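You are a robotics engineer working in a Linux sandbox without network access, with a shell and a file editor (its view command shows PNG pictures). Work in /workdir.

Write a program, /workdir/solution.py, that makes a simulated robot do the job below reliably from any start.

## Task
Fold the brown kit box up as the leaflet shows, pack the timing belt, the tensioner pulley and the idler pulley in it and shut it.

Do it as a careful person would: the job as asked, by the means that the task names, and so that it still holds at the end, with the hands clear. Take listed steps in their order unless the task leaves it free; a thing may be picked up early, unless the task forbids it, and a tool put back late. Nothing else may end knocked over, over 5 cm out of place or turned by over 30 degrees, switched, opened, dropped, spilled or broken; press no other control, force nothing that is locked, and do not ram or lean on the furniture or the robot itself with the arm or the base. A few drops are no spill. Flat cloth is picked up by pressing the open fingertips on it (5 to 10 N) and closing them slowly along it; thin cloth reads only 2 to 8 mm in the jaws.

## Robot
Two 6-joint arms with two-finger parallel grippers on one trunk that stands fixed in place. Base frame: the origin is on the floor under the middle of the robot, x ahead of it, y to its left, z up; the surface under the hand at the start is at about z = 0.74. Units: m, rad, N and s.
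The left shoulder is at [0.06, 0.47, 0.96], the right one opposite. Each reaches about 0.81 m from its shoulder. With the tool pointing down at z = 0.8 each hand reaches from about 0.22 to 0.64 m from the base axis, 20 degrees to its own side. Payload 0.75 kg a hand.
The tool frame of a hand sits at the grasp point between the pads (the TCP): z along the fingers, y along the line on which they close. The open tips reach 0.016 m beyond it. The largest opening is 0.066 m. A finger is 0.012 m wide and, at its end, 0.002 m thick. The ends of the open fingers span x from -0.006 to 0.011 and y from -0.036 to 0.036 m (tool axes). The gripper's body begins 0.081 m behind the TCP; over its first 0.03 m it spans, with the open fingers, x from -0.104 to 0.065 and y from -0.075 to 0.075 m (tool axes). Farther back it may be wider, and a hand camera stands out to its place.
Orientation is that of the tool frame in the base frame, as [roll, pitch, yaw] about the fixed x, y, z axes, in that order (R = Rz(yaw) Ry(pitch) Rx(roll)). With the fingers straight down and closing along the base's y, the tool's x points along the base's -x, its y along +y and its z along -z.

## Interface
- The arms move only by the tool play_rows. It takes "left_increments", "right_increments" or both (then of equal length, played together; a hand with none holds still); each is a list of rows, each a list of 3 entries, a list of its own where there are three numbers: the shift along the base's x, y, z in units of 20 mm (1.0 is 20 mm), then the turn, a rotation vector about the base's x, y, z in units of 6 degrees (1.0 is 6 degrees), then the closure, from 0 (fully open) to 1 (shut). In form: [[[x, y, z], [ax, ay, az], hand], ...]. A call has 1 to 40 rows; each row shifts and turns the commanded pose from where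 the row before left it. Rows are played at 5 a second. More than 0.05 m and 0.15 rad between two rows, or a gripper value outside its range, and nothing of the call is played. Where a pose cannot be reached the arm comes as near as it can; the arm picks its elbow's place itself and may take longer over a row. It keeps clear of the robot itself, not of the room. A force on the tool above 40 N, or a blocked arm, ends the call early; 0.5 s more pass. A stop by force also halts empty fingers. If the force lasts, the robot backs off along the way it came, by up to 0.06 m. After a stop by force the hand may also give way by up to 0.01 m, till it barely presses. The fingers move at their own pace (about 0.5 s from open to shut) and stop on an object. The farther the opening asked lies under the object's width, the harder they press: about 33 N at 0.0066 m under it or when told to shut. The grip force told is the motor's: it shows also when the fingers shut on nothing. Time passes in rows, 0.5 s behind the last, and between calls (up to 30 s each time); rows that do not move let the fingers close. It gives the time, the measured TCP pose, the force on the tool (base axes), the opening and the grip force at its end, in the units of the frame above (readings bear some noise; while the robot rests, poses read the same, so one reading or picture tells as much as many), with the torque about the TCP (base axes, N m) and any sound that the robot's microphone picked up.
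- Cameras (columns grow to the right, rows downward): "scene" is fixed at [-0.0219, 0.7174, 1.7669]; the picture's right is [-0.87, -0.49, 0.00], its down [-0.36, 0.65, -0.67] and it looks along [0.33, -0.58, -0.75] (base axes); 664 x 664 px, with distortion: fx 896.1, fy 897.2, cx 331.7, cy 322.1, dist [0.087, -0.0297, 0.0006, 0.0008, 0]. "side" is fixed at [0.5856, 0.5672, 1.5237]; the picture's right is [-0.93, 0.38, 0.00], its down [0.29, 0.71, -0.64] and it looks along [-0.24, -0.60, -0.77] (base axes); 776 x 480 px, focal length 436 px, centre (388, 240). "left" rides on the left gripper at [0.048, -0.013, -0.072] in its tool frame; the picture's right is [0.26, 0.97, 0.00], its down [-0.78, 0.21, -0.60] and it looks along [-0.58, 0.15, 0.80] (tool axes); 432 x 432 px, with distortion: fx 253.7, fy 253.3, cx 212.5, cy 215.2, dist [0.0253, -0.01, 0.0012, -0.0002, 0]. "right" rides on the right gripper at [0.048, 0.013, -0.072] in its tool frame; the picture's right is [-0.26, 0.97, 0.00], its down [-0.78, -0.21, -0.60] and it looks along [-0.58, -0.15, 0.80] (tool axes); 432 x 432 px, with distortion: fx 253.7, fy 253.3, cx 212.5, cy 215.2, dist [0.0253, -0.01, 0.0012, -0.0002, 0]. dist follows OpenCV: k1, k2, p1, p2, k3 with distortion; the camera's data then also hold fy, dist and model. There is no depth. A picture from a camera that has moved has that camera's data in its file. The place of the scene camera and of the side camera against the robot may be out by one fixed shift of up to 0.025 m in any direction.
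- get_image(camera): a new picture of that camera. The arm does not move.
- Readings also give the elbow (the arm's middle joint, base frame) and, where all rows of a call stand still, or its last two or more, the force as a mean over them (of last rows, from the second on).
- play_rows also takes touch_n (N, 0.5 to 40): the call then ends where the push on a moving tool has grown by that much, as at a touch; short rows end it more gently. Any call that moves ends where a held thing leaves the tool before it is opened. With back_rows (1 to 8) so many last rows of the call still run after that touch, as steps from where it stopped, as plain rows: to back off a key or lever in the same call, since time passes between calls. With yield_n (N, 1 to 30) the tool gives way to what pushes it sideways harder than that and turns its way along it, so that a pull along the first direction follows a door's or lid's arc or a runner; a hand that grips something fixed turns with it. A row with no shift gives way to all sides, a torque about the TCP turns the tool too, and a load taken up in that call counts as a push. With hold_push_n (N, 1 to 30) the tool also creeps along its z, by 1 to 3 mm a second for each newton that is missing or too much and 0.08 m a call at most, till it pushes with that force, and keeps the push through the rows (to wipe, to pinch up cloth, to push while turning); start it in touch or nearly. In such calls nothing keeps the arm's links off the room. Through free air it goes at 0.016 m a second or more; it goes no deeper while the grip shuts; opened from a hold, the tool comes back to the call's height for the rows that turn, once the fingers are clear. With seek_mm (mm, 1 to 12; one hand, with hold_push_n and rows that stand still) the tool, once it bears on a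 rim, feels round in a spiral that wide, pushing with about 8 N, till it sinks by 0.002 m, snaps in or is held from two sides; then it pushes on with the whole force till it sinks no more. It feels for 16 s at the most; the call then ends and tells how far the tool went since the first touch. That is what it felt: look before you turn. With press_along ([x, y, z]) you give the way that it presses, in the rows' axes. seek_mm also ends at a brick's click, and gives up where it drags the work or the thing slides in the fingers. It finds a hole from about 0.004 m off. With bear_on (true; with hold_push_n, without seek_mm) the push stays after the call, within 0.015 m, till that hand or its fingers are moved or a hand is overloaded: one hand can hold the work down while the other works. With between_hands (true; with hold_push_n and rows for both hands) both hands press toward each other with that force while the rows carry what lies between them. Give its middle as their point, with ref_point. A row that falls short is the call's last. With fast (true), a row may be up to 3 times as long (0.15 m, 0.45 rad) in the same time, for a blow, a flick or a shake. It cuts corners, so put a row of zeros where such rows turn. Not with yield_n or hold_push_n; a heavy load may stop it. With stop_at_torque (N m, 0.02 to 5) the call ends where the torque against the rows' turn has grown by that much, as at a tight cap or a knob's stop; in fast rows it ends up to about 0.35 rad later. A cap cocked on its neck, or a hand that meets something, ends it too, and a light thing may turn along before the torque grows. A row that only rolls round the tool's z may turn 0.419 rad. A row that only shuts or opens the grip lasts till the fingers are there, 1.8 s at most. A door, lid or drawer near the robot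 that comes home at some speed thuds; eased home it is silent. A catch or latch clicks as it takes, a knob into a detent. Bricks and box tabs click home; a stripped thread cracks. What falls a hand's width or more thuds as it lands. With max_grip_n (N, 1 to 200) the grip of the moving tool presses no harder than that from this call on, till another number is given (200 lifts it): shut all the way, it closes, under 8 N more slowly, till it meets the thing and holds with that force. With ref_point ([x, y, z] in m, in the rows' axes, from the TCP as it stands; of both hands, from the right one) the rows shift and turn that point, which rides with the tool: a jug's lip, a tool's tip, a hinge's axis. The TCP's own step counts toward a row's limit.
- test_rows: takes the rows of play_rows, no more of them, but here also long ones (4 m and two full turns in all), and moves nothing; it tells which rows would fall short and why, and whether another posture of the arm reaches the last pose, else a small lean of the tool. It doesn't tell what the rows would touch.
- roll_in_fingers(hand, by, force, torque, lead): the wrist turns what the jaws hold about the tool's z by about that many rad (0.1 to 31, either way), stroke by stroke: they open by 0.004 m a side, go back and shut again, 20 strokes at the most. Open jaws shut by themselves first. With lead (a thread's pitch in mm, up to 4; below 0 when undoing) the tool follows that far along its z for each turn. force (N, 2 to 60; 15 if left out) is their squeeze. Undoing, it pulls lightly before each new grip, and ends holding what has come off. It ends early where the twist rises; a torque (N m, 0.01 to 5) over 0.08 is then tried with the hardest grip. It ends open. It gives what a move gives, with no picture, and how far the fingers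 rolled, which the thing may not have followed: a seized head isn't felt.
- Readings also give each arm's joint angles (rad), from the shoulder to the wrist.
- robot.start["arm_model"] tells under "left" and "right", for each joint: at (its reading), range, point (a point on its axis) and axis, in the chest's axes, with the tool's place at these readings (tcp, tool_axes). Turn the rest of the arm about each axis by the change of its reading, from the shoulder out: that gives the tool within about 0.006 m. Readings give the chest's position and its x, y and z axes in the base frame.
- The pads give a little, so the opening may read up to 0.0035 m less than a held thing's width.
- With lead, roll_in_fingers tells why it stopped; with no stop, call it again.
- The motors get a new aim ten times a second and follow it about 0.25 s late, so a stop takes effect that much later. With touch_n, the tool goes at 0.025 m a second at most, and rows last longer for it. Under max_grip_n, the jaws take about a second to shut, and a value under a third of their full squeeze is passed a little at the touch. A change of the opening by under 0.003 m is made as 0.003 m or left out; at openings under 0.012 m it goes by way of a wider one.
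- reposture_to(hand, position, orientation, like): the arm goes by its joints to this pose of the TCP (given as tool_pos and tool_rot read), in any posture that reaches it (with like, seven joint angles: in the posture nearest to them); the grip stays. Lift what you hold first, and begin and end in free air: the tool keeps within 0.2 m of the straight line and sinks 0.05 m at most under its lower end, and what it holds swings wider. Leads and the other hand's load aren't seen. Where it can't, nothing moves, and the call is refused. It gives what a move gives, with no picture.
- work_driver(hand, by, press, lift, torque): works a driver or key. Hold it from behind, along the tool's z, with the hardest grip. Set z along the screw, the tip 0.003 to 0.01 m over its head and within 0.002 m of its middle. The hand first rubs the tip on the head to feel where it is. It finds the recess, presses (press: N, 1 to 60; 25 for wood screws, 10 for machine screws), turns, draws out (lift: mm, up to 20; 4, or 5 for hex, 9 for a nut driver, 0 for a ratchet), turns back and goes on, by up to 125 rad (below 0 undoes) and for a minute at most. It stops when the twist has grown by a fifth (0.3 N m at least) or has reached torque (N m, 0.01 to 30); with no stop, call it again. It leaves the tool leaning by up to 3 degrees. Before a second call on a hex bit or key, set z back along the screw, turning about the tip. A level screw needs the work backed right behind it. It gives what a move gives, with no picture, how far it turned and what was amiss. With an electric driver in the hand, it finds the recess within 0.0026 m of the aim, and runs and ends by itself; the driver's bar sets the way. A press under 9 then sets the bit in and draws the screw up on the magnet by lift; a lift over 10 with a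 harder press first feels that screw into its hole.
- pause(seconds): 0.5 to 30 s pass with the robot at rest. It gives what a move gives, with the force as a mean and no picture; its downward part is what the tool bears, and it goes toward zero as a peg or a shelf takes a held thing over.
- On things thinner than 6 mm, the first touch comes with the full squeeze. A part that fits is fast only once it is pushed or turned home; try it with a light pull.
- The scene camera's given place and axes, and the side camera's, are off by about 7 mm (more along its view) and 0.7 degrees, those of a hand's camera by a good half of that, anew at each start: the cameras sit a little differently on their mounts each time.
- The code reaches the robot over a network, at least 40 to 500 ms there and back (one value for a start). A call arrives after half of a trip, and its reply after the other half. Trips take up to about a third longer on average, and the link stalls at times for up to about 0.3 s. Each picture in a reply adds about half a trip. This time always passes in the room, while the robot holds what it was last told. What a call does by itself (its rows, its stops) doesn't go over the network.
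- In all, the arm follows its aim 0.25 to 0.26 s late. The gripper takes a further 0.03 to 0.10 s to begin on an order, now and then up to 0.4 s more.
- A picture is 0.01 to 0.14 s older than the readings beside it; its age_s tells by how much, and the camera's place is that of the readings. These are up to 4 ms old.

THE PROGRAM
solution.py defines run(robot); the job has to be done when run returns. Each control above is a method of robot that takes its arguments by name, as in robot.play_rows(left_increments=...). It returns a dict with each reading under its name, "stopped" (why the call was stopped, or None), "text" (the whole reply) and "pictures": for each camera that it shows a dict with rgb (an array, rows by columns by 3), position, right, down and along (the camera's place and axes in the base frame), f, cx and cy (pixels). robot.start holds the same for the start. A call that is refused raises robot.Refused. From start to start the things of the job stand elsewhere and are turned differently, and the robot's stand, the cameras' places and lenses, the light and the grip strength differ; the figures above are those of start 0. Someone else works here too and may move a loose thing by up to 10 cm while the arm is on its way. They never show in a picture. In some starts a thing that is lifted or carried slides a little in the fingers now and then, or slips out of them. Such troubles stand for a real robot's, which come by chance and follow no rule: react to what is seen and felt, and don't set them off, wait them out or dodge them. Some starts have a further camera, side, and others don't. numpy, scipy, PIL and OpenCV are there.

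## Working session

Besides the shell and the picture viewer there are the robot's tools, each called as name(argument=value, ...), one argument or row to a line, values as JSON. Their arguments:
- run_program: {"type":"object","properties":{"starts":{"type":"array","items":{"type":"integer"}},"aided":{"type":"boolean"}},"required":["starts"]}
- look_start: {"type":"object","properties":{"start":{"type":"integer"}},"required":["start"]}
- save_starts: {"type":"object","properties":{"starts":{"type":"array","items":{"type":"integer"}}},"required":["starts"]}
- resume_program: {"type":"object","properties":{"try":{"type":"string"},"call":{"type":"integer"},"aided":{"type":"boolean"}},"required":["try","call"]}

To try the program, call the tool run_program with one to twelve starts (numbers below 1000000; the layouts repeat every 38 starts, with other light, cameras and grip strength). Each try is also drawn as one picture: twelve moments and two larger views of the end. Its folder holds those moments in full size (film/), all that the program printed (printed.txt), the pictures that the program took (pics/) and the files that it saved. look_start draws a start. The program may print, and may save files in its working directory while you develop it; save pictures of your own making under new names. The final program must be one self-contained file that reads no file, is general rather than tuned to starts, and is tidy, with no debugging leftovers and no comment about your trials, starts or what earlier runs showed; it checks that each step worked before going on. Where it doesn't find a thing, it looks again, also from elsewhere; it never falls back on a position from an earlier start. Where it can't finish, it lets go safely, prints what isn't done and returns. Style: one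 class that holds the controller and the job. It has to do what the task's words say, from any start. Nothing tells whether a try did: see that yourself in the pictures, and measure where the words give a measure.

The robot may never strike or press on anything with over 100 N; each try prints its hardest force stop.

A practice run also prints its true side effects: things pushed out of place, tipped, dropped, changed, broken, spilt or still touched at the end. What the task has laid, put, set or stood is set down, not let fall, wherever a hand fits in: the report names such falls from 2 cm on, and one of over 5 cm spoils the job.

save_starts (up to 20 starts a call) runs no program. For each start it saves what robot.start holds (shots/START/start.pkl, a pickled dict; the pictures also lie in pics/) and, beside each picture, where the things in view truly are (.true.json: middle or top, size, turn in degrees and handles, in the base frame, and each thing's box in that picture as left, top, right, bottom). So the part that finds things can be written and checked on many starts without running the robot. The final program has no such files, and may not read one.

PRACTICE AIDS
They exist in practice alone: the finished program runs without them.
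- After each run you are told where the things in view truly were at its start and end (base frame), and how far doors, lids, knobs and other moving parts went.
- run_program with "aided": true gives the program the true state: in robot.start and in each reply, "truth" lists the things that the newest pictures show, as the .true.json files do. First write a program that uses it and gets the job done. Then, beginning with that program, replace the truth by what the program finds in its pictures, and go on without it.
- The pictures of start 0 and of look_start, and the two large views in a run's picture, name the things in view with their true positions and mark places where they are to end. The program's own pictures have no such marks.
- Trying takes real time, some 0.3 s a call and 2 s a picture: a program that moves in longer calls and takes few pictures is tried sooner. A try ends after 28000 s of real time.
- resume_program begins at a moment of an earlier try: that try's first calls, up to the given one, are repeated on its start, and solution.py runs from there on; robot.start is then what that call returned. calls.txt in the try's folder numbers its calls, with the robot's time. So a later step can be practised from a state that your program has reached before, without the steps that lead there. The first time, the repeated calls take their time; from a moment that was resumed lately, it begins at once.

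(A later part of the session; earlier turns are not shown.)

```bash
cd /workdir && cat src/20_cam.py src/30_touch.py src/40_fold.py src/90_dev.py mk.py
```

```text
    # ------------------------------------------------------------------- cameras

    def look(self, name):
        """A new picture; a hand's camera comes with the arm's joints and its place on the tool."""
        picture = dict(self.robot.get_image(camera=name)["pictures"][name], name=name)
        picture["axes"] = np.column_stack([picture["right"], picture["down"], picture["along"]])
        if name in HANDS:
            p, R = self.read_pose(name)
            picture.update(joints=self.joints(name), position=R.T @ (picture["position"] - p),
                           axes=R.T @ picture["axes"])
        return picture

    def viewpoint(self, picture, errors=None):
        name = picture["name"]
        e = self.errors[name] if errors is None else errors
        position, axes = picture["position"] + e[:3], turn(e[3:6]) @ picture["axes"]
        if name in HANDS:
            p, R = self.corrected(name, picture["joints"], e)
            return p + R @ position, R @ axes
        return position, axes

    def project(self, picture, points, view=None):
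        """Pixels of points in the base frame; those behind the camera land far outside the picture."""
        position, axes = view or self.viewpoint(picture)
        d = (points - position) @ axes
        depth = np.maximum(d[..., 2], 1e-3)
        x, y = np.clip(d[..., 0] / depth, -1.6, 1.6), np.clip(d[..., 1] / depth, -1.6, 1.6)
        if picture.get("dist") is not None:
            k1, k2, p1, p2, k3 = picture["dist"]
            r2 = np.minimum(x * x + y * y, 1.5)
            g = 1 + r2 * (k1 + r2 * (k2 + r2 * k3))
            x, y = (x * g + 2 * p1 * x * y + p2 * (r2 + 2 * x * x), y * g + p1 * (r2 + 2 * y * y) + 2 * p2 * x * y)
        return np.stack([picture["f"] * x + picture["cx"], picture.get("fy", picture["f"]) * y + picture["cy"]], -1)

    @staticmethod
    def sample(image, pixels, outside=np.nan):
        pixels = pixels.astype(np.float32)
        return cv2.remap(image, pixels[..., 0], pixels[..., 1], cv2.INTER_LINEAR,
                         borderMode=cv2.BORDER_CONSTANT, borderValue=(outside,) * 4)

    @staticmethod
    def colours(picture):
        """Per pixel: the brightness, and how brown it is, each blurred a little."""
        if "colours" not in picture:
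            rgb = cv2.GaussianBlur(picture["rgb"].astype(np.float32), (0, 0), 0.7)
            picture["colours"] = rgb.max(2), rgb[..., 0] - 1.25 * rgb[..., 2], rgb
        return picture["colours"]

    def box_axes(self, yaw):
        """u points away from the robot whichever way round the blank lies, so the frame may be left-handed."""
        return rot_z(yaw) * [self.sense, 1, 1]

    def world(self, points, box=None):
        """Points of the box frame (mm) in the base frame (m)."""
        x, y, yaw = self.box if box is None else box
        return np.asarray(points, float) * MM @ self.box_axes(yaw).T + [x, y, BENCH]

    def local(self, points):
        return (np.asarray(points) - [self.box[0], self.box[1], BENCH]) @ self.box_axes(self.box[2]) / MM

    def heading(self, direction):
        return self.box_axes(self.box[2]) @ np.asarray(direction, float)

    def placements(self, folds=None):
        """For each panel the turn and shift that take its flat points to where they are at these folds."""
        folds = {**self.folds, **(folds or {})}
        placed = {}
        for name, (parent, crease, out, _) in PANELS.items():
            R, t = placed.get(parent, (np.eye(3), np.zeros(3)))
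            fold = turn(np.cross(out, W) * np.radians(folds[name]))
            placed[name] = R @ fold, t + R @ (crease - fold @ crease)
        return placed

    # ------------------------------------------------------------ the flat blank

    def card_evidence(self, picture):
        """Per pixel: +1 on card, -1 on the bench and the like, 0 where it is too dark to tell."""
        bright, _, rgb = self.colours(picture)
        r, g, b = (rgb + 2).transpose(2, 0, 1)
        warmth = np.log(r / b)
        lit = np.clip((bright - 45) / 25, 0, 1)
        greenness = np.log(g / b) / np.maximum(warmth, 0.05)
        card = np.clip((warmth - 0.42) / 0.08, -1, 1)
        return (np.where((card > 0) & ((greenness < 0.35) | (greenness > 0.8)), -1, card) * lit).astype(np.float32)

    def find_blank(self, pictures, near=None):
        """The pose (x, y, yaw) at which the blank's outline best covers the card in these pictures."""
        cell, half = 0.004, 100
        centre, span = ((0.45, 0.0), (0.3, 0.45)) if near is None else (near[:2], (0.12, 0.12))
        xs, ys = (c + cell * np.arange(-int(s / cell) - half, int(s / cell) + half + 1) for c, s in zip(centre, span))
        plane = np.stack([*np.meshgrid(xs, ys), np.full((len(ys), len(xs)), BENCH + CARD * MM)], -1)
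        evidence = sum(self.sample(self.card_evidence(p), self.project(p, plane), 0) for p in pictures)
        outline = np.array([(u, v, 0) for u, v in OUTLINE] + [(-u, v, 0) for u, v in OUTLINE[::-1]])

        def match(yaw):
            shape = np.zeros((2 * half + 1,) * 2, np.uint8)
            corners = self.world(outline, (0, 0, yaw))[:, :2] / cell + half
            cv2.fillPoly(shape, [np.round(corners * 16).astype(np.int32)], 1, shift=4)
            template = 2.0 * shape - cv2.dilate(shape, np.ones((11, 11), np.uint8))
            score = cv2.matchTemplate(evidence, template.astype(np.float32), cv2.TM_CCORR)
            row, column = np.unravel_index(score.argmax(), score.shape)
            return score[row, column] / shape.sum() / len(pictures), xs[column + half], ys[row + half], yaw

        coarse = np.arange(-180, 180, 4) if near is None else np.degrees(near[2]) + np.arange(-12, 13, 3)
        best = max(match(yaw) for yaw in np.radians(coarse))
        best = max(match(best[3] + d) for d in np.radians([-2, -1, 0, 1, 2]))
        return np.array(best[1:]), best[0]

    @staticmethod
    def rim_points():
        """Points along the flat blank's rim, and the outward direction at each."""
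        points, outward = [], []
        for a, b in np.array(RIM, float):
            along = unit(b - a)
            for t in np.linspace(0, 1, max(2, int(np.linalg.norm(b - a) / 6))):
                for s in (1, -1):
                    u, v = a + (b - a) * t
                    points.append((s * u, v, CARD))
                    outward.append((s * along[1], -along[0], 0))
        return np.array(points), np.array(outward)

    def trace_rim(self, picture, points, outward, box, radius):
        """Where the card ends near these rim points: (points, their pixels, the rim's normal there)."""
        bright, brown, _ = self.colours(picture)
        view = self.viewpoint(picture)
        facing = (self.world(outward, (0, 0, box[2])) - BENCH * UP) * (view[0] - self.world(points, box))
        points = points - np.outer(facing.sum(1) > 0, UP * CARD / 2)
        pixel, beyond, along = (self.project(picture, self.world(points + d, box), view)
                                for d in (0, outward, np.cross(UP, outward)))
        normal = (along - pixel)[:, ::-1] * [1, -1]
        normal /= np.linalg.norm(normal, axis=1, keepdims=True) + 1e-9
        normal *= np.sign(((beyond - pixel) * normal).sum(1))[:, None]
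        offsets = np.arange(-radius - 4, radius + 4.01, 0.5)
        line = pixel[:, None] + normal[:, None] * offsets[:, None]
        profile, light = self.sample(brown, line), self.sample(bright, line)
        drop = np.nan_to_num(profile[:, 6:-10] - profile[:, 10:-6])
        i, k = np.arange(len(points)), drop[:, 1:-1].argmax(1) + 1
        curve = np.minimum(drop[i, k - 1] - 2 * drop[i, k] + drop[i, k + 1], -1e-6)
        offset = offsets[k + 8] + 0.25 * (drop[i, k - 1] - drop[i, k + 1]) / curve
        seen = (drop[i, k] > 12) & (light[i, k + 16] > 0.33 * light[i, k]) & (profile[i, k + 16] < 0.4 * profile[i, k])
        return points[seen], (pixel + normal * offset[:, None])[seen], normal[seen]

    def rim_misses(self, picture, trace, box, errors):
        points, pixels, normal = trace
        return ((self.project(picture, self.world(points, box), self.viewpoint(picture, errors)) - pixels) * normal).sum(1)

    # --------------------------------------------------------------- calibration

    @staticmethod
    def error_sizes(name):
        """How far a camera's mount, and for a hand also its joints and its shoulder, may be out."""
        if name in HANDS:
            return np.r_[[0.006] * 3, [0.01] * 3, [0.012] * 3, [0.03] * 3, [0.002] * 3]
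        return np.r_[[0.02] * 3, [0.015] * 3]

    def sight_blank(self, name):
        """Takes a picture of the flat blank and traces its rim; says whether enough of it was seen."""
        picture = self.look(name)
        box, _ = self.find_blank([picture], self.box)
        known, sizes = self.errors[name], self.error_sizes(name)[:6] * (4 if name in HANDS else 1)
        rim = self.rim_points()
        x = np.r_[box, np.zeros(6)]
        for radius in (14, 9, 5, 3):
            self.errors[name] = np.r_[known[:6] + x[3:], known[6:]]
            trace = self.trace_rim(picture, *rim, x[:3], radius)
            self.errors[name] = known
            if len(trace[0]) < 25:
                return False
            fit = least_squares(lambda x: np.r_[self.rim_misses(picture, trace, x[:3], np.r_[known[:6] + x[3:], known[6:]]),
                                                x[3:] / sizes], x, loss="cauchy", f_scale=radius / 5, x_scale=0.01)
            x = fit.x
        good = np.abs(fit.fun[:-6]) < 1.0
        if good.sum() < 25 or good.mean() < 0.7:
            return False
        self.sightings.append((picture, [part[good] for part in trace]))
        return True

    def calibrate(self):
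        """Fits the blank's pose and the errors of all cameras and joints to all sightings together."""
        names = list(self.errors)
        cuts = np.cumsum([3] + [len(self.errors[n]) for n in names])
        sizes = np.concatenate([self.error_sizes(n) for n in names])

        def misses(x):
            errors = dict(zip(names, np.split(x, cuts)[1:]))
            return np.concatenate([self.rim_misses(p, trace, x[:3], errors[p["name"]]) * np.sqrt(25 / len(trace[0]))
                                   for p, trace in self.sightings] + [0.5 * x[3:] / sizes])

        x = np.concatenate([self.box] + [self.errors[n] for n in names])
        fit = least_squares(misses, x, loss="soft_l1", x_scale=0.01)
        self.box = fit.x[:3]
        self.errors = dict(zip(names, np.split(fit.x, cuts)[1:]))
        return np.sqrt(np.mean(fit.fun[:-len(sizes)] ** 2))

    def survey(self):
        """Finds the blank, then looks at it from both hands to learn where they truly are."""
        self.box, score = self.find_blank([self.look(name) for name in self.fixed])
        for name in self.fixed:
            self.sight_blank(name)
        for hand, m in (("right", -1), ("left", 1)):
            middle = self.world((0, 60, 0))
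            for place, lean, roll in (((-0.04, 0.16, 0.17), (0.0, -0.1), 0.0), ((-0.02, 0.12, 0.11), (0.0, -0.5), 1.3),
                                      ((-0.09, 0.14, 0.13), (-0.3, -0.3), 0.6), ((0.00, 0.13, 0.10), (0.4, -0.1), -0.9),
                                      ((-0.03, 0.10, 0.13), (0.1, -0.3), -1.8), ((-0.05, 0.12, 0.11), (0.2, -0.1), -3.1)):
                R = tool_axes((lean[0], m * lean[1], -1), (-np.sin(m * roll), np.cos(roll), 0))
                p = np.array([np.clip(middle[0], 0.38, 0.44), np.clip(middle[1], -0.04, 0.04), BENCH]) + np.multiply(place, (1, m, 1))
                self.move(hand, *self.swing(hand, p, R), (p, R), step=0.04)
                self.sight_blank(hand)
            self.move(hand, *self.swing(hand, *self.rest_pose(hand)), step=0.04)
        print("calibrated", self.calibrate(), len(self.sightings))
        for hand in HANDS:
            self.goal[hand] = Pose(*self.corrected(hand, self.aim[hand]))

    # ------------------------------------------------------- hands in the box frame

    def stance(self, camera, lean_u=0.0, lean_v=0.0):
        """Tool axes: upright with the hand's camera toward that direction, then leant (degrees) so that the
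        fingers point that far toward +u and +v."""
        fingers = unit([np.tan(np.radians(lean_u)), np.tan(np.radians(lean_v)), -1])
        axis = np.cross(-W, fingers)
        x = turn(axis / np.sinc(np.arccos(-fingers[2]) / np.pi)) @ unit(camera)
        z, x = self.heading(fingers), self.heading(x)
        return np.column_stack([x, np.cross(z, x), z])

    def at(self, point, R, finger=None, push=(0, 0, 0), gap=None):
        """The pose that puts a fingertip on a point (mm): the one on that side, or the middle between both."""
        side = 0 if finger is None else np.sign(R[:, 1] @ self.heading(finger))
        tip = TIP + [0, side * (OPENING if gap is None else max(gap, 0)) / 2, 0]
        return Pose(self.world(point) - R @ tip, R, self.heading(push), gap)

    def fingertip(self, hand, finger=None):
        p, R = self.pose(hand)
        side = 0 if finger is None else np.sign(R[:, 1] @ self.heading(finger))
        return self.local(p + R @ (TIP + [0, side * self.reading[hand + "_finger_gap"] / 2, 0]))

    def go(self, hand, *poses):
        """By the joints to the first pose, and straight on through the others."""
        return self.move(hand, *self.swing(hand, *poses[0][:2]), *poses[1:], step=0.035)

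    def on(self, panel, point, folds=None):
        """Where a point of a panel, given as on the flat blank, is."""
        R, t = self.placements(folds)[panel]
        return R @ np.asarray(point, float) + t

    def reaching(self, hand, point, least=0.0):
        """Tool axes leant away from the shoulder, by at least so many degrees, and enough to reach the point."""
        way = (self.world(point) - SHOULDER[hand]) * [1, 1, 0]
        lean = max(np.radians(least), np.arcsin(np.clip((np.linalg.norm(way) - 0.555) / (HAND + TIP[2]), 0, 0.75)))
        way = unit(way) @ self.box_axes(self.box[2])
        return self.stance(-way, *np.degrees(np.arctan(np.tan(lean) * way[:2])))

    def rise(self, hand, height=85):
        p, R = self.goal[hand][:2]
        self.move(hand, (p + UP * max(0, BENCH + height * MM - (p + R @ TIP)[2]), R))

    def pin(self, hand, point, force=22, lean=(20, 38)):
        """Holds the card down on the bench with the shut fingertips."""
        lean = (lean[0], lean[1] if hand == self.front else -lean[1])
        R, spot = self.stance((-1, -0.3 * np.sign(lean[1]), 0), *lean), np.array([*point, 0.0])
        self.gap[hand] = 0
        self.go(hand, self.at(spot + 90 * W, R), self.at(spot + 14 * W, R))
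        self.learn(hand)
        self.move(hand, self.at(spot + 6 * W, R), self.at(spot + 5 * W, R, push=-8 * W), self.at(spot + 5 * W, R, push=-force * W))

    def park(self, hand):
        self.rise(hand)
        self.go(hand, self.rest_pose(hand))

    # -------------------------------------------------------------------- folding

    def swung(self, panel, angle):
        """The way out along a panel from its crease, and its inner face's normal, at a fold angle."""
        R = self.placements({panel: angle})[panel][0]
        return R @ PANELS[panel][2], R[:, 2]

    def pick_up_edge(self, hand, edge, inward, radius, angle, R, force=9):
        """Presses a fingertip against a flat edge and raises that by friction, on an arc about its crease."""
        out = -inward
        self.gap[hand] = OPENING
        self.go(hand, self.at(edge + 8 * out + 85 * W, R, out), self.at(edge + 8 * out + 10 * W, R, out))
        self.learn(hand)
        self.move(hand, self.at(edge + 5 * out + 3 * W, R, out), self.at(edge + 5 * out, R, out, -5 * W))
        start = edge + W * self.fingertip(hand, out)[2]
        self.move(hand, *[self.at(start, R, out, push * inward - 4 * W) for push in np.linspace(3, force + 1, 3)])
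        touch = self.fingertip(hand, out)
        rays = [out * np.cos(a) + W * np.sin(a) for a in np.radians(np.linspace(0, angle, 1 + int(angle * max(0.2, radius / 500))))]
        arc = [touch + radius * (ray - out) for ray in rays]
        self.move(hand, *[self.at(p, R, out, -force * ray) for p, ray in zip(arc, rays)],
                  self.at(arc[-1], R, out, -3 * rays[-1]), self.at(arc[-1] + 8 * rays[-1], R, out))

    def sweep_way(self, panel, edge, R, angles, force):
        """Poses in which the outer fingertip bears on a panel near a point of its edge, at these fold angles."""
        out = PANELS[panel][2]
        along = np.cross(W, out)
        down = R[:, 2] @ self.box_axes(self.box[2])
        down = unit(down - along * (down @ along))
        pad = np.cross(along, down) * -np.sign(np.cross(along, down) @ out)
        way = []
        for angle in angles:
            ray, normal = self.swung(panel, angle)
            corner = self.on(panel, edge, {panel: angle})
            if down @ normal < 0:
                way.append(self.at(corner + down * np.clip((3 - corner[2]) / down[2], 0, 12), R, out, force * pad))
            else:
                way.append(self.at(corner - 9 * ray, R, out, force * normal))
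        return way


import pickle, base64, zlib
np.set_printoptions(precision=1, suppress=True, linewidth=200)
class Dev(KitBoxJob):
    def __init__(s, robot):
        s.truth = {}; s.npic = 0; s.piclog = []
        super().__init__(robot if 'scene' in robot.start.get('pictures', {}) else type('R', (), {'start': dict(robot.start, pictures={'scene': 0})}))
        s.robot = robot; s.reading = dict(robot.start); s.note(robot.start)
    def note(s, r):
        for t in r.get('truth') or []: s.truth[t['name'].replace('brown kit box ', '')] = t
        ex=[l for l in (r.get('text') or '').split('\n') if l and not l.startswith(('t:','left_','right_','chest ','left joints allow','right joints allow','truth','stops so far'))]
        if ex: print('   >>',' | '.join(ex)[:200])
        return super().note(r)
    def look(s, name):
        g = s.robot.get_image
        class Rb:
            def get_image(_, camera):
                r = g(camera=camera); s.note({'truth': r.get('truth')}); return r
        rb = s.robot; s.robot = Rb()
        try: p = super().look(name)
        finally: s.robot = rb
        s.piclog.append((dict(p), dict(s.truth), s.state(), {k: v for k, v in s.reading.items() if k not in ('pictures', 'truth', 'text', 'arm_model')}))
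        return p
    def state(s):
        import copy
        return copy.deepcopy({k: {h: tuple(g) for h, g in v.items()} if k == 'goal' else v for k, v in s.__dict__.items() if k not in ('robot', 'sightings', 'piclog', 'reading', 'truth')})
    def mark(s, tag):
        s.note(s.robot.pause(seconds=0.5))
        pickle.dump((s.reading['t'], s.state()), open(f'state_{tag}.pkl', 'wb'))
    def restore(s):
        s.__dict__.update(pickle.loads(zlib.decompress(base64.b64decode(STATE)))); s.sightings = []
        if hasattr(s, 'closure'): s.gap = {h: OPENING * (1 - c) for h, c in s.__dict__.pop('closure').items()}
        s.goal = {h: Pose(*g) for h, g in s.goal.items()}
    def dump(s):
        pickle.dump(s.piclog, open('pics.pkl', 'wb'))
    def tname(s, n):
        if isinstance(n, str): return {'flap': 'lid flap'}.get(n, n)
        return ('left ' if n[1] * s.sense < 0 else 'right ') + {'wing': 'lid wing'}.get(n[0], n[0])
    def true(s, n):
        return s.truth.get(s.tname(n), {}).get('now', np.nan)
    def cheat(s, *names):
        """box pose and folds from the truth, relative to the first call"""
        b = s.truth.get('brown kit box')
        if b:
            t = np.array([*b['centre'][:2], np.radians(b['yaw'])])
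            if not hasattr(s, 'off'): s.off = s.box - t
            s.box = t + s.off
        for n in names:
            if np.isfinite(s.true(n)): s.folds[n] = s.true(n)
    def rep(s, tag, h=None, f=None, names=()):
        b = s.truth.get('brown kit box')
        o = f'{tag}:'
        if h: o += f" tip {s.fingertip(h, f)} e{s.local(s.pose(h)[0]) - s.local(s.goal[h][0])} F {np.array(s.reading[h + '_contact_force']) @ s.box_axes(s.box[2])}"
        if b: o += f" box {np.round(s.local(np.array(b['centre']) + [*getattr(s, 'off', [0, 0])[:2], 0]))} {(b['yaw'] - np.degrees(s.box[2]) + 180) % 360 - 180:.0f} t{b['tilt']}"
        o += ' | ' + ' '.join(f"{s.true(n):.1f}" for n in names)
        print(o)
def run(robot):
    s = Dev(robot)
    try: experiment(s)
    except Trouble as e: print('TROUBLE',e); s.look('scene'); s.mark('fail')
    finally: s.dump()
#!/usr/bin/env python3
"""mk.py exp.py [run tag]: builds solution.py; with run+tag embeds that state and prints the call to resume at"""
import sys,glob,pickle,zlib,base64
src=''.join(open(f).read() for f in sorted(glob.glob('/workdir/src/[0-8]*.py')))
if sys.argv[1]=='final':
    src+=open('/workdir/src/99_run.py').read()
else:
    src+=open('/workdir/src/90_dev.py').read()+open('/workdir/exp/lib.py').read()+open(sys.argv[1]).read()
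    if len(sys.argv)>2:
        t,st=pickle.load(open(f'/workdir/runs/{sys.argv[2]}/state_{sys.argv[3]}.pkl','rb'))
        src+='\nSTATE=%r\n'%base64.b64encode(zlib.compress(pickle.dumps(st)))
        L=[l.split() for l in open(f'/workdir/runs/{sys.argv[2]}/calls.txt')]
        print('resume',sys.argv[2],[l for l in L if l[3]=='pause' and abs(float(l[1])-t)<0.15])
open('/workdir/solution.py','w').write(src); compile(src,'solution.py','exec')
```

```bash
cd /workdir && cat exp/lib.py; for n in 23 24 25 27 28 29; do echo "#### e$n"; cat exp/e$n.py; done
```

```text
def cs(a): return np.cos(np.radians(a)),np.sin(np.radians(a))
def lift_side(s,k):
    h=s.front; ear=('front ear',k); N=(('side',k),ear); out=-V
    for i in range(3):
        s.pick_up_edge(h,np.array([k*118,-148.9,0.]),V,60.7,60,s.stance(-U,0 if k<0 else 12,5)); pass
        if not s.true(ear)<15: break
    need(s,ear,15)
    s.folds[ear]=22
    EA=50; r=np.array([0,-cs(EA)[0],cs(EA)[1]]); n=np.array([0,r[2],-r[1]])
    R=turn(s.heading(n)*s.sense*np.radians(-14 if k<0 else 0))@s.stance(-U,0,90-EA)
    T=np.array([k*131,-88.2,1.5])+16*r
    s.move(h,s.at((k*125,-160,45),R,out),s.at((k*131,-156,6),R,out),s.at((k*131,-120,7),R,out),s.at(T-5*n,R,out))
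    s.move(h,*[s.at(T-5*n,R,out,gap=g) for g in (0.055,0.044,0.033,0.022,0.013)],*[s.at(T,R,gap=0)]*4)
    p0,R0=s.at(T,R)[:2]; o=s.world((k*96.5,0,1.5))
    def pose(a):
        Q=turn(s.heading(V)*s.sense*np.radians(-k*a)); return o+Q@(p0-o),Q@R0
    s.move(h,*[pose(a) for a in range(5,51,5)])
    s.note(s.robot.pause(seconds=4))
    s.move(h,*[pose(a) for a in range(45,24,-5)]); s.folds['side',k]=25
    s.gap[h]=0.02; p,R=pose(25); s.move(h,(p,R),(p,R),(p-0.06*R[:,2],R))
    s.folds[ear]=27; s.rise(h)
def need(s,n,lo):
    if not hasattr(s,'dry') and not s.true(n)>=lo: raise Trouble(f'{n} {s.true(n)}')
def sweep_side(s,k,top=168):
    h=s.front; N=(('side',k),('front ear',k),('back ear',k)); side=N[0]; need(s,side,14)
    s.gap[h]=OPENING; out=k*U; R=s.stance(-V,15,3) if k<0 else s.stance(V,-8,25); E=np.array([k*144.7,-60,0])
    s.go(h,s.at(E+7*out+85*W,R,out),s.at(E+7*out+5*W,R,out)); s.learn(h)
    s.move(h,*s.sweep_way(side,E,R,(20,24),1),*s.sweep_way(side,E,R,(28,32,36),3),*s.sweep_way(side,E,R,range(40,91,5),5)); s.rep(90,h,out,N); need(s,side,70)
    s.folds[side]=88; A=s.on(side,E-9*out)
    tw=[s.at(A+6*cs(phi)[1]*out,turn(R[:,2]*np.radians(-k*s.sense*phi))@R,out+V,-5*out) for phi in np.linspace(0,86 if k<0 else 80,14)]
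    s.move(h,*tw); s.rep('twist',h,out+V,N); s.move(h,*tw[::-2],tw[0])
    s.move(h,*s.sweep_way(side,E,R,range(95,121,5),5))
    s.move(h,*s.sweep_way(side,E,R,np.linspace(125,150,6),6)); s.rep(150,h,out,N); s.move(h,*s.sweep_way(side,E,R,np.linspace(154,top,5),7)); s.rep(top,h,out,N); print('   pin F',s.reading[s.back+'_contact_force']); need(s,side,125)
    s.note(s.robot.pause(seconds=10))
    way=s.sweep_way(side,E,R,np.linspace(top,75,8),0)
    s.move(h,*way,(way[-1][0]+0.05*UP,R)); s.rep('back',h,out,N); s.folds['side',k]=88
    s.folds['front ear',k]=s.folds['back ear',k]=-20
def sweep_ear(s,h,ear,top=140):
    k=ear[1]; N=(('side',k),ear); e=-1 if h==s.front else 1
    R=s.reaching(h,(k*110,e*85,45),15); s.gap[h]=0
    def P(a):
        c=s.on(ear,(k*142,e*(88.2+42),-10),{ear:a}); p=s.world(c)-R@(TIP-[0,0,0.018]); return p,R
    a0=s.folds[ear]-30; p,_=P(a0)
    s.go(h,(p+0.055*UP,R),(p,R)); s.learn(h)
    A=np.linspace(a0,top,20)
    for i in range(0,20,getattr(s,'fine',20)): s.move(h,*[P(a) for a in A[i:i+getattr(s,'fine',20)]]); s.rep('ear',h,None,N)
    s.note(s.robot.pause(seconds=6)); p,_=P(65)
    s.move(h,*[P(a) for a in np.linspace(top,65,7)],(p+0.06*UP,R)); s.rep('back',h,None,N); s.folds[ear]=82; need(s,ear,60)
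FN=('front wall','wall top','inner wall',('side',-1),('side',1),('front ear',-1),('front ear',1))
def lift_front(s):
    f,b=s.front,s.back; u=-78
    Rb=s.stance(V,0,-25); G=np.array([-96.5,10,26.]); s.gap[b]=0.04; s.gap[f]=0
    Rf=s.stance(-U,0,40)
    s.go(b,s.at(G+70*W,Rb),s.at(G+30*W,Rb)); s.learn(b); s.move(b,s.at(G,Rb)); s.set_grip(b,0)
    s.go(f,s.at((u,-215,85),Rf),s.at((u,-215,9),Rf)); s.learn(f)
    s.move(b,s.at(G+28*W,Rb),step=0.008); s.rep('raised',b,None,FN); s.look('scene'); s.look(f)
    s.move(f,s.at((u,-178,6),Rf),step=0.012)
    s.move(b,s.at(G,Rb),s.at(G,Rb,push=-12*W),step=0.008); s.rep('lowered',b,None,FN)
    s.move(f,*[roll_way(s,a,0,u) for a in range(15,51,5)]); s.rep('50',f,V,FN)
    s.note(s.robot.pause(seconds=2))
    s.move(f,*[roll_way(s,a,0,u) for a in range(45,10,-8)],s.at((u,-205,20),Rf),s.at((0,-205,20),Rf)); s.rep('set',f,V,FN)
    s.move(b,s.at(G,Rb)); s.set_grip(b,0.03); s.rise(b)
    need(s,'front wall',8); s.folds['front wall']=20
def roll_way(s,f,t,u=0):
    top=np.interp(t,(0,25,110,180),(0,13,96,96)); folds={'front wall':f,'wall top':top,'inner wall':t-top}
    B=s.on('inner wall',(u,np.interp(f+t,(40,80,188,228),(-182,-178,-180,-190)),0),folds); n=s.placements(folds)['inner wall'][0][:,2]
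    lean=np.interp(f+t,(90,180,215,240),(40,35,18,2)); R=s.stance(-U,0,lean)
    B=B-2*V*np.interp(t,(60,120),(1,0))
    gap=np.clip((B[1]+93.1+np.interp(t,(0,30,90,115),(0,7,6,0)))/cs(lean)[0],0,66)*MM
    if t<90: gap=max(gap,np.interp(f,(42,88),(0,0.05)))
    push=n*np.interp(f+t,(30,90,120),(1,2.5,5))
    if t>90: push=push*W
    return s.at(B,R,V,push,gap)
def roll_front(s):
    h=s.front; s.gap[h]=0; R=s.stance(-U,0,40)
    s.move(h,s.at((0,-205,15),R))
    s.move(h,*[roll_way(s,f,0) for f in range(15,86,5)]); s.rep('85',h,V,FN)
    for lo,hi in ((0,30),(30,60),(60,90),(90,120),(120,150),(150,180)):
        s.move(h,*[roll_way(s,90,t) for t in np.linspace(lo,hi,5)]); s.rep(hi,h,V,FN); print('     gap',s.reading[h+'_finger_gap'],s.gap[h],s.reading[h+'_grip_force'])
        if hi in (90,150): s.look(s.back); s.look(h)
    s.set_grip(h,0); s.rep('pinch',h,V,FN); print(s.reading[h+'_finger_gap'])
    s.set_grip(h,0.03); s.rise(h); s.rep('off',h,V,FN)
def turn_ear(s,h,ear,top=140,lean=85):
    k=ear[1]; side=('side',k); N=(side,ear)
    def P(a,gap=None,up=0,sg=lean):
        f={ear:a,side:sg}; Q=s.placements(f)[ear][0]
        x=s.heading(Q@(-V))*k; z=s.heading(Q@(-k*U))
        return s.at(s.on(ear,(k*(125+up),-88.2-36,1.5),f),np.column_stack([x,np.cross(z,x),z]),gap=gap)
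    s.gap[h]=OPENING
    s.go(h,P(-15,up=60,sg=90),P(-15,up=28,sg=90)); s.learn(h)
    s.move(h,P(-15,sg=90),step=0.012); s.move(h,*[P(-15,g,sg=88) for g in (0.05,0.035,0.02,0.01,0,0,0)]); s.rep('grip',h,None,N); print('   gap',s.reading[h+'_finger_gap'])
    A=np.linspace(-15,top,24)
    for i in range(0,24,getattr(s,'fine',24)): s.move(h,*[P(a) for a in A[i:i+getattr(s,'fine',24)]]); s.rep('ear',h,None,N)
    s.note(s.robot.pause(seconds=6))
    s.move(h,*[P(a) for a in np.linspace(top,80,9)],P(80,0.01),P(80,0.022),P(80,up=50)); s.rep('back',h,None,N); s.folds[ear]=84; need(s,ear,60)
def nudge_side(s,h,k,to=95):
    side=('side',k); R=s.stance(-V,0,22) if h==s.front else s.stance(V,0,-25); s.gap[h]=0
    P=lambda a,up=0: s.at(s.on(side,(k*135,-50 if h==s.front else 50,-3),{side:a})+up*W,R)
    s.go(h,P(55,55),P(55)); s.learn(h); s.move(h,P(75),P(to),P(to),step=0.005); s.rep('nudge',h,None,(side,)); s.move(h,P(65),P(65,55)); s.rep('nudged',h,None,(side,))
LN=('back wall','lid','flap',('wing',-1),('wing',1))
def press_crest(s,h):
    R=s.stance(-V,10,10); s.gap[h]=0; c=np.array([0,-88.5,52.])
    s.go(h,s.at(c+40*W,R),s.at(c+8*W,R)); s.learn(h)
    s.move(h,s.at(c+2*W,R),s.at(c,R,push=-10*W),s.at(c,R,push=-22*W),s.at(c,R,push=-22*W)); s.rep('crest',h,None,FN[:3]); s.move(h,s.at(c+40*W,R)); s.rep('off',h,None,FN[:3])
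def raise_back(s):
    h=s.back
    s.pick_up_edge(h,np.array([0,352.8,0.]),-V,260,40,s.stance(-U,0,-12),6); s.rep('lift',h,V,LN[:3]); need(s,'back wall',8)
    s.gap[h]=0; R=s.stance(-U,0,-40)
    P=lambda a,d=0: s.at(s.on('flap',(0,338+d,0),{'back wall':a,'lid':np.interp(a,(10,25),(0,8))}),R)
    s.move(h,P(30,50),P(4,35),P(4)); s.learn(h)
    s.move(h,*[P(a) for a in np.linspace(8,90,22)]); s.rep('90',h,None,LN[:3]); s.note(s.robot.pause(seconds=3))
    s.move(h,*[P(a) for a in np.linspace(90,38,10)],P(38,40)); s.rep('rest',h,None,LN[:3]); s.folds['back wall']=53; s.folds['lid']=1
def turn_wing(s,k,top=150,cam=1):
    h=s.back; wing=('wing',k)
    def P(a,gap=None,d=0):
        f={wing:a}; Q=s.placements(f)[wing][0]
        x=s.heading(Q@(k*U))*cam; z=s.heading(Q@(-V))
        return s.at(s.on(wing,(k*122,277+d,1.5),f),np.column_stack([x,np.cross(z,x),z]),gap=gap)
    s.gap[h]=OPENING
    s.go(h,P(0,d=90),P(0,d=35)); s.learn(h)
    s.move(h,P(0),step=0.015); s.move(h,*[P(0,g) for g in (0.05,0.035,0.02,0.01,0,0,0)]); s.rep('grip',h,None,LN); print('   gap',s.reading[h+'_finger_gap'])
    s.move(h,*[P(a) for a in np.linspace(0,top,24)]); s.rep('wing',h,None,LN)
    s.note(s.robot.pause(seconds=8))
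    s.move(h,*[P(a) for a in np.linspace(top,90,9)],P(90,0.01),P(90,0.022),P(90,d=90)); s.rep('back',h,None,LN); s.folds[wing]=90; need(s,wing,60)
def bend_flap(s,top=115):
    h=s.back; b0=s.folds['back wall']
    def P(b,a,gap=None,d=0):
        f={'back wall':b,'lid':0,'flap':a}; Q=s.placements(f)['flap'][0]
        x=s.heading(-U); z=s.heading(Q@(-V))
        return s.at(s.on('flap',(0,330+d,1.5),f),np.column_stack([x,np.cross(z,x),z]),gap=gap)
    s.gap[h]=OPENING
    s.go(h,P(b0,0,d=90),P(b0,0,d=40)); s.learn(h)
    s.move(h,P(b0,0),step=0.015); s.move(h,*[P(b0,0,g) for g in (0.05,0.035,0.02,0.01,0,0,0)]); s.rep('grip',h,None,LN); print('   gap',s.reading[h+'_finger_gap'])
    s.move(h,*[P(b0+(5-b0)*t,top*t) for t in np.linspace(0,1,25)]); s.rep('flap',h,None,LN)
    s.note(s.robot.pause(seconds=4))
    s.move(h,*[P(5+7*t,top+(70-top)*t) for t in np.linspace(0,1,7)],P(12,70,0.01),P(12,70,0.022),P(12,70,d=70)); s.rep('back',h,None,LN)
    s.folds.update({'back wall':12,'lid':0,'flap':69})
#### e23
def experiment(s):
    s.restore(); s.look('scene'); s.cheat(); s.rise(s.back); s.pin(s.back,(5,60),20,(20,42))
    for k in (NEAR,FAR):
        lift_side(s,k); s.cheat(); sweep_side(s,k); s.cheat(('front ear',k),('back ear',k),('side',k))
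    s.rise(s.front); s.rise(s.back); s.pin(s.back,(-10,62),12,(12,40)); s.mark('sides'); s.cheat()
    s.fine=2
    for k in (FAR,NEAR): s.folds['front ear',k]=-25; sweep_ear(s,s.front,('front ear',k)); s.cheat(); s.fine=5
    s.mark('fears')
#### e24
def experiment(s):
    s.restore(); s.look('scene'); s.cheat(); s.fine=6
    for k in (FAR,NEAR): turn_ear(s,s.front,('front ear',k)); s.cheat()
    s.mark('fears'); s.fine=7
    s.park(s.front); s.park(s.back); s.look('scene'); s.pin(s.front,(-10,-62),12,(5,35))
    for k in (FAR,NEAR): s.folds['back ear',k]=-28; sweep_ear(s,s.back,('back ear',k)); s.cheat()
    s.park(s.back); s.park(s.front); s.look('scene'); s.mark('ears')
#### e25
def experiment(s):
    s.restore(); s.look('scene'); s.cheat(*FN,('back ear',-1),('back ear',1))
    nudge_side(s,s.front,FAR)
    lift_front(s); s.cheat(); s.pin(s.back,(15,55),20,(12,30)); s.mark('lifted'); s.cheat()
    h=s.front
    s.move(h,*[roll_way(s,f,0) for f in range(15,86,5)]); s.rep('85',h,V,FN)
    for lo,hi in ((0,60),(60,90),(90,120),(120,150)):
        if not s.move(h,*[roll_way(s,88,t) for t in np.linspace(lo,hi,6)]): raise Trouble('jam')
        s.rep(hi,h,V,FN)
    s.mark('r150')
    R=s.stance(-U,0,0); c=np.array([0,-88.3,22.])
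    s.move(h,s.at(c,R,gap=0.02),s.at(c,R,gap=0.014)); s.rep('14',h,V,FN)
    s.set_grip(h,0,max_grip_n=14); s.rep('pinch',h,V,FN); print(s.reading[h+'_finger_gap'],s.reading[h+'_grip_force'])
    for F in (10,20,30):
        z=s.fingertip(h)[2]; s.move(h,s.at((0,-88.3,z),R,push=-F*W)); s.rep(F,h,V,FN)
    s.mark('pushed')
    s.set_grip(h,0.03,max_grip_n=200); s.rise(h); s.rep('off',h,V,FN); s.mark('front')
#### e27
def experiment(s):
    s.restore(); s.look('scene'); s.cheat(); s.goal[s.back]=s.goal[s.back]._replace(push=-20*UP)
    h=s.front; FN=('front wall','wall top','inner wall')
    s.move(h,*[roll_way(s,f,0) for f in range(15,86,5)])
    for lo,hi in ((0,126),(134,152)):
        if not s.move(h,*[roll_way(s,88,t) for t in np.arange(lo,hi+1,9)]): raise Trouble('jam')
        s.rep(hi,h,V,FN); print(s.reading[h+'_finger_gap'],s.reading[h+'_grip_force'],s.reading[s.back+'_contact_force'])
    R=s.stance(-U,0,0)
    s.move(h,s.at((0,-93.1,6),R,-V,gap=0.03),s.at((0,-93.1,4),R,-V,-2*W,gap=0.03)); s.rep('low',h,V,FN); s.mark('low')
    for g in (0.024,0.018,0.012,0):
        s.move(h,*[s.at((0,-93.1+max(g*500,4.8),4),R,gap=g)]*2); s.rep(g,h,V,FN); print(s.reading[h+'_finger_gap'],s.reading[h+'_grip_force'])
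    s.note(s.robot.pause(seconds=4)); s.rep('wait',h,V,FN); print(s.reading[h+'_finger_gap'],s.reading[h+'_grip_force'])
    s.mark('pinched'); s.look(h)
#### e28
def experiment(s):
    s.restore(); s.look('scene'); s.cheat()
    h=s.front; FN=('front wall','wall top','inner wall'); R=s.stance(-U,0,0)
    for hand in HANDS: q=s.joints(hand); s.command[hand]=s.command[hand][0]+(np.array([0.010,0.003,0.010]) if hand==h else [0,0,0.01]),s.command[hand][1]
    c=s.fingertip(h); s.move(h,s.at(c,R)); s.rep('here',h,V,FN)
    for F in (8,16,24,32):
        c=s.fingertip(h); s.move(h,*[s.at(c,R,push=-F*W)]*3); s.rep(F,h,V,FN); print(s.reading[h+'_finger_gap'],s.reading.get('sound'))
    s.mark('pushed'); s.look(h)
    s.move(h,s.at(s.fingertip(h),R))
    s.set_grip(h,0.02); s.rep('open',h,V,FN)
#### e29
def experiment(s):
    s.restore(); h=s.front
    s.move(h,s.at(s.fingertip(h),s.goal[h].R)); s.set_grip(h,0.02); s.rise(h); s.rise(s.back); s.wake(); s.look('scene'); s.cheat(*FN)
    s.folds.update({'front wall':90,'wall top':90,'inner wall':90})
    press_crest(s,h); s.pin(h,(-10,20),15,(15,22)); s.mark('front'); s.cheat()
    raise_back(s); s.mark('raised'); s.cheat(); s.folds['back wall']=47
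    turn_wing(s,FAR,cam=-1); s.cheat(); turn_wing(s,NEAR,cam=1); s.mark('wings'); s.cheat(*LN[:2]); s.look('scene')
    bend_flap(s); s.mark('bent'); s.look('scene')
```

```bash
cd /workdir && ls runs | tail -8; ls runs/043_start1; cat runs/043_start1/printed.txt; tail -25 runs/043_start1/calls.txt; cat tools/dry.py; cat tools/common.py; cat tools/mont.py
```

```text
036_start1
037_start1
038_start1
039_start1
040_start1
041_start1
042_start1
043_start1
calls.txt
film
film.png
pics
pics.pkl
printed.txt
solution.py
state_fail.pkl
state_front.pkl
   >> heard: click, click
crest: tip [ -1.  -90.3  50. ] e[-1.  -1.7 -2. ] F [ 3.4  3.1 25.2] box [0. 0. 2.] 1 t0 | 89.5 80.7 98.4
off: tip [ -0.4 -89.1  92.3] e[-0.5 -0.6  0.3] F [ 2.2  0.9 -1.4] box [-3. -3.  2.] 1 t0 | 89.5 80.8 98.2
lift: tip [  0.9 305.7 168.4] e[ 1.6  2.8 -3.6] F [ 4.2 -2.5 -1.9] box [0. 0. 1.] 1 t0 | 0.0 -0.0 0.0
TROUBLE back wall 0.0
168 429.1 s play_rows
169 430.3 s play_rows
170 431.6 s play_rows
171 432.8 s play_rows
172 434.1 s play_rows
173 435.3 s pause
174 436.4 s play_rows
175 437.6 s play_rows
176 438.9 s play_rows
177 440.6 s play_rows
178 442.6 s reposture_to
179 444.4 s reposture_to
180 444.6 s get_image
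181 448.5 s play_rows
182 450.0 s play_rows
183 451.3 s play_rows
184 456.0 s play_rows
185 457.3 s play_rows
186 458.4 s pause
187 462.9 s play_rows
188 463.9 s play_rows
189 465.2 s play_rows
190 470.5 s play_rows
191 470.7 s get_image
192 471.9 s pause
"""dry run of solution.py: kinematics only, prints clearances per call"""
import sys,os,numpy as np,cv2
sys.path.insert(0,'/workdir'); sys.path.insert(0,'/workdir/tools')
import solution as S
from scipy.spatial import cKDTree
from common import start
def boxpts(x,y,z,d=7):
    g=[np.linspace(a,b,max(2,int((b-a)/d)+1)) for a,b in (x,y,z)]
    P=np.stack(np.meshgrid(*g,indexing='ij'),-1); m=np.zeros(P.shape[:3],bool)
    m[[0,-1]]=m[:,[0,-1]]=m[:,:,[0,-1]]=True; return P[m]
def finger():
    P=[]
    for z in np.r_[np.arange(16,-47,-3.5),np.arange(-47,-80,-7)]:
        t=min(1,(16-z)/63); xa,xb=-2.5-24.5*t,8+19*t; ya=(16-z)*0.087; yb=2+26*t
        n=int(2+t*6)
        P+=[(x,y,z) for x in np.linspace(xa,xb,n) for y in (ya,yb)]+[(x,(ya+yb)/2,z) for x in (xa,xb)]
    return np.array(P)
FIN=finger()
def cyl(r,z0,z1,d=12):
    return np.array([(r*np.cos(a),r*np.sin(a),z) for a in np.arange(0,6.28,0.4) for z in np.arange(z0,z1,d)])
def body(m):
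    return np.r_[boxpts((-27,27),(-75,75),(-105,-78)),boxpts((27,68),(-13*m-16,-13*m+16),(-100,-70)),boxpts((-118,-60),(-24,24),(-148,-103)),boxpts((-60,-20),(-15,15),(-140,-110)),cyl(32,-225,-105)]
BODY={'left':body(1),'right':body(-1)}
def cloud(hand,p,R,gap):
    f=np.r_[FIN+[0,gap/2,0],FIN*[1,-1,1]-[0,gap/2,0]]
    q=S.KitBoxJob.inverse(hand,p,R); Rf=S.rot_z(q[0])@S.rot_y(q[1]+q[2]); wr=p-R[:,2]*S.HAND
    return p+f*1e-3@R.T, np.r_[p+BODY[hand]*1e-3@R.T, wr+cyl(32,-300,10,20)*1e-3@Rf.T], q
def panel_dist(s,P,skip=()):
    L=s.local(P); best=(999,None)
    L=L[L[:,2]<330]
    if not len(L): return best
    for n,(R,t) in s.placements().items():
        if n in skip: continue
        Q=(L-t)@R; c=S.PANELS[n][3]; e=np.roll(c,-1,0)-c; N=np.c_[e[:,1],-e[:,0]]/np.linalg.norm(e,axis=1)[:,None]
        d2=((Q[:,None,:2]-c)*N).sum(2).max(1); dz=np.abs(Q[:,2]-1.5)-1.5
        d=np.where((d2<0)&(dz<0),np.maximum(d2,dz),np.hypot(np.maximum(d2,0),np.maximum(dz,0))).min()
        if d<best[0]: best=(d,n)
    return best
def check(s,poses,gaps):
    C={h:cloud(h,*poses[h][:2],gaps[h]) for h in S.HANDS}; o={}
    A,B=np.r_[C['left'][0],C['left'][1]],np.r_[C['right'][0],C['right'][1]]; dd,ii=cKDTree(A).query(B); j=dd.argmin(); o['hands']=dd[j]*1e3
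    o['hands_n']='L%s R%s'%tuple(np.round((P-poses[h][0])@poses[h][1]*1e3).astype(int) for P,h in ((A[ii[j]],'left'),(B[j],'right')))
    for h,(F,B,q) in C.items():
        k=h[0]; A=np.r_[F,B]
        o[k+'bench']=(B[:,2].min()-0.74)*1e3
        o[k+'plat']=np.maximum(A[:,0]-0.165,A[:,2]-0.83).min()*1e3
        o[k+'leaf']=(0.62+0.55*(A[:,2]-0.74)-A[:,0])[(A[:,2]<1.02)&(np.abs(A[:,1]-0.05)<0.3)].min(initial=1)*1e3
        p,R=poses[h][:2]; o[k+'reach']=(0.598-np.linalg.norm(p-R[:,2]*S.HAND-S.SHOULDER[h]))*1e3
        o[k+'joint'],o[k+'joint_n']=min(zip(np.degrees([3.05-abs(q[3]),3.05-abs(q[5]),q[4]-0.2,2.2-q[4],1.22-q[1],3.1-q[2]]),'q3 q5 q4 q4+ q1 q2'.split()))
        if s.box is not None: o[k+'body'],o[k+'body_n']=panel_dist(s,B); o[k+'fing'],o[k+'fing_n']=panel_dist(s,F)
    return o
LIM=dict(hands=18,bench=15,plat=20,leaf=10,reach=3,joint=5,body=10,fing=2)
class Fake:
    def __init__(r,n): r.start=start(n); r.n=0
    def pause(r,seconds): return {'stopped':None,'text':'','t':0}
    def get_image(r,camera): return {'pictures':r.start['pictures']}
class Dry(S.Dev):
    def play(s,ways,retries=0,**o):
        s.ways={}
        for hand,way in ways.items():
            g=s.gap[hand]; G=[]
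            for w in way: g=g if w.gap is None else w.gap; G.append(g)
            s.ways[hand]=(G,list(way))
        s.rows_for(ways)
        worst={}; n=max([len(w[1]) for w in s.ways.values()]+[1]); prev=None
        for i in range(n):
            poses={h:(s.ways[h][1][min(i,len(s.ways[h][1])-1)] if h in s.ways else s.goal[h]) for h in S.HANDS}
            gaps={h:1000*(s.ways[h][0][min(i,len(s.ways[h][0])-1)] if h in s.ways else s.gap[h]) for h in S.HANDS}
            r=check(s,poses,gaps)
            for k,v in r.items():
                if not k.endswith('_n') and (k not in worst or v<worst[k][0]): worst[k]=(v,i,r.get(k+'_n',''))
            q=np.r_[[S.KitBoxJob.inverse(h,*poses[h][:2]) for h in S.HANDS]]
            if prev is not None and np.abs(q-prev).max()>1: print('   !! joint jump',i,np.abs(q-prev).max(1))
            prev=q
        worst={k:v for k,v in worst.items() if k[1:]!='fing' or 'go' in (sys._getframe(2).f_code.co_name,)}
        bad=[f'{k} {v:.0f}@{i}/{n} {nm}' for k,(v,i,nm) in worst.items() if v<LIM[k if k=='hands' else k[1:]] and (k=='hands' or any(h[0]==k[0] for h in s.ways))]
        f=sys._getframe(1)
        while f.f_code.co_name in('move','go','move_both','set_grip'): f=f.f_back
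        s.robot.n+=1; s.robot.rows=getattr(s.robot,'rows',0)+n
        if bad: print(f'  ! {f.f_code.co_name}:{f.f_lineno}',', '.join(bad))
        s.ways.clear()
        for h in S.HANDS:
            p,R=s.forward(h,s.joints_for(h,*s.goal[h][:2])); s.reading[h+'_tool_pos']=p; s.reading[h+'_tool_rot']=S.Rotation.from_matrix(R).as_euler('xyz'); s.reading[h+'_finger_gap']=max(gaps[h]/1000,0.002)
        return True
    def look(s,name): return None
    def wake(s):
        for h in S.HANDS: s.goal[h]=S.Pose(*s.rest_pose(h)); s.aim[h]=s.joints_for(h,*s.rest_pose(h))
    def mark(s,tag): pass
    def cheat(s,*a): pass
    def rep(s,tag,*a,**k):
        if '-v' in sys.argv: print(tag)
def pushed(s,hand,pose,gap,panel,angles):
    "first angle of the list from which on the fingers no longer cut the panel"
    F=cloud(hand,*pose[:2],gap)[0]; keep=s.folds[panel]; last=None
    for a in angles:
        s.folds[panel]=a
        if panel_dist(s,F,[n for n in S.PANELS if n!=panel])[0]<0.3: last=a
    s.folds[panel]=keep; return last
if __name__=='__main__':
    s=Dry(Fake(1)); s.dry=True; S.experiment(s); print('calls',s.robot.n,'rows',s.robot.rows)
import json,pickle,numpy as np,cv2
def truth(s):
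    T={}
    for c in ['scene','side','left','right']:
        try:
            for t in json.load(open(f'/workdir/shots/{s}/pics/000_{c}.true.json'))['things']: T[t['name']]=t
        except Exception as e: pass
    return T
def start(s): return pickle.load(open(f'/workdir/shots/{s}/start.pkl','rb'))
def project(cam,P):
    P=np.asarray(P,float); d=P-np.asarray(cam['position'])
    z=d@np.asarray(cam['along']); x=d@np.asarray(cam['right'])/z; y=d@np.asarray(cam['down'])/z
    if cam.get('dist') is not None:
        k1,k2,p1,p2,k3=cam['dist']; r2=x*x+y*y; g=1+k1*r2+k2*r2*r2+k3*r2**3
        x,y=x*g+2*p1*x*y+p2*(r2+2*x*x), y*g+p1*(r2+2*y*y)+2*p2*x*y
    return np.stack([cam['f']*x+cam['cx'],cam.get('fy',cam['f'])*y+cam['cy']],-1)
import sys,cv2,numpy as np
def mont(files,out,cols,w=None):
    ims=[cv2.imread(f) if isinstance(f,str) else f for f in files]
    if w: ims=[cv2.resize(i,(w,int(i.shape[0]*w/i.shape[1])),interpolation=cv2.INTER_AREA if w<i.shape[1] else cv2.INTER_CUBIC) for i in ims]
    H=max(i.shape[0] for i in ims);W=max(i.shape[1] for i in ims)
    rows=(len(ims)+cols-1)//cols
    M=np.zeros((rows*H,cols*W,3),np.uint8)
    for k,i in enumerate(ims):
        M[k//cols*H:k//cols*H+i.shape[0],k%cols*W:k%cols*W+i.shape[1]]=i
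    cv2.imwrite(out,M)
if __name__=='__main__':
    mont(sys.argv[4:],sys.argv[1],int(sys.argv[2]),int(sys.argv[3]) or None)
```

View /workdir/start0/pics/000_scene.png

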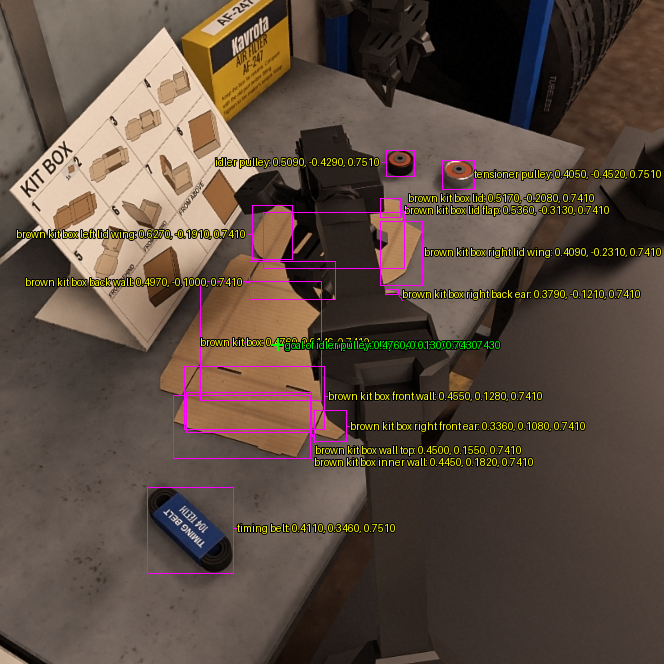

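```bash
cd /workdir && ls runs/043_start1/film runs/043_start1/pics; python3 tools/mont.py v/a.png 2 600 $(ls runs/043_start1/film/* | tail -4)
```

```text
runs/043_start1/film:
00_427s.png
01_427s.png
02_445s.png
03_445s.png
04_445s.png
05_471s.png
06_471s.png
07_471s.png
08_471s.png
09_471s.png
10_472s.png
11_472s.png

runs/043_start1/pics:
227_scene.json
227_scene.png
239_scene.json
239_scene.png
```

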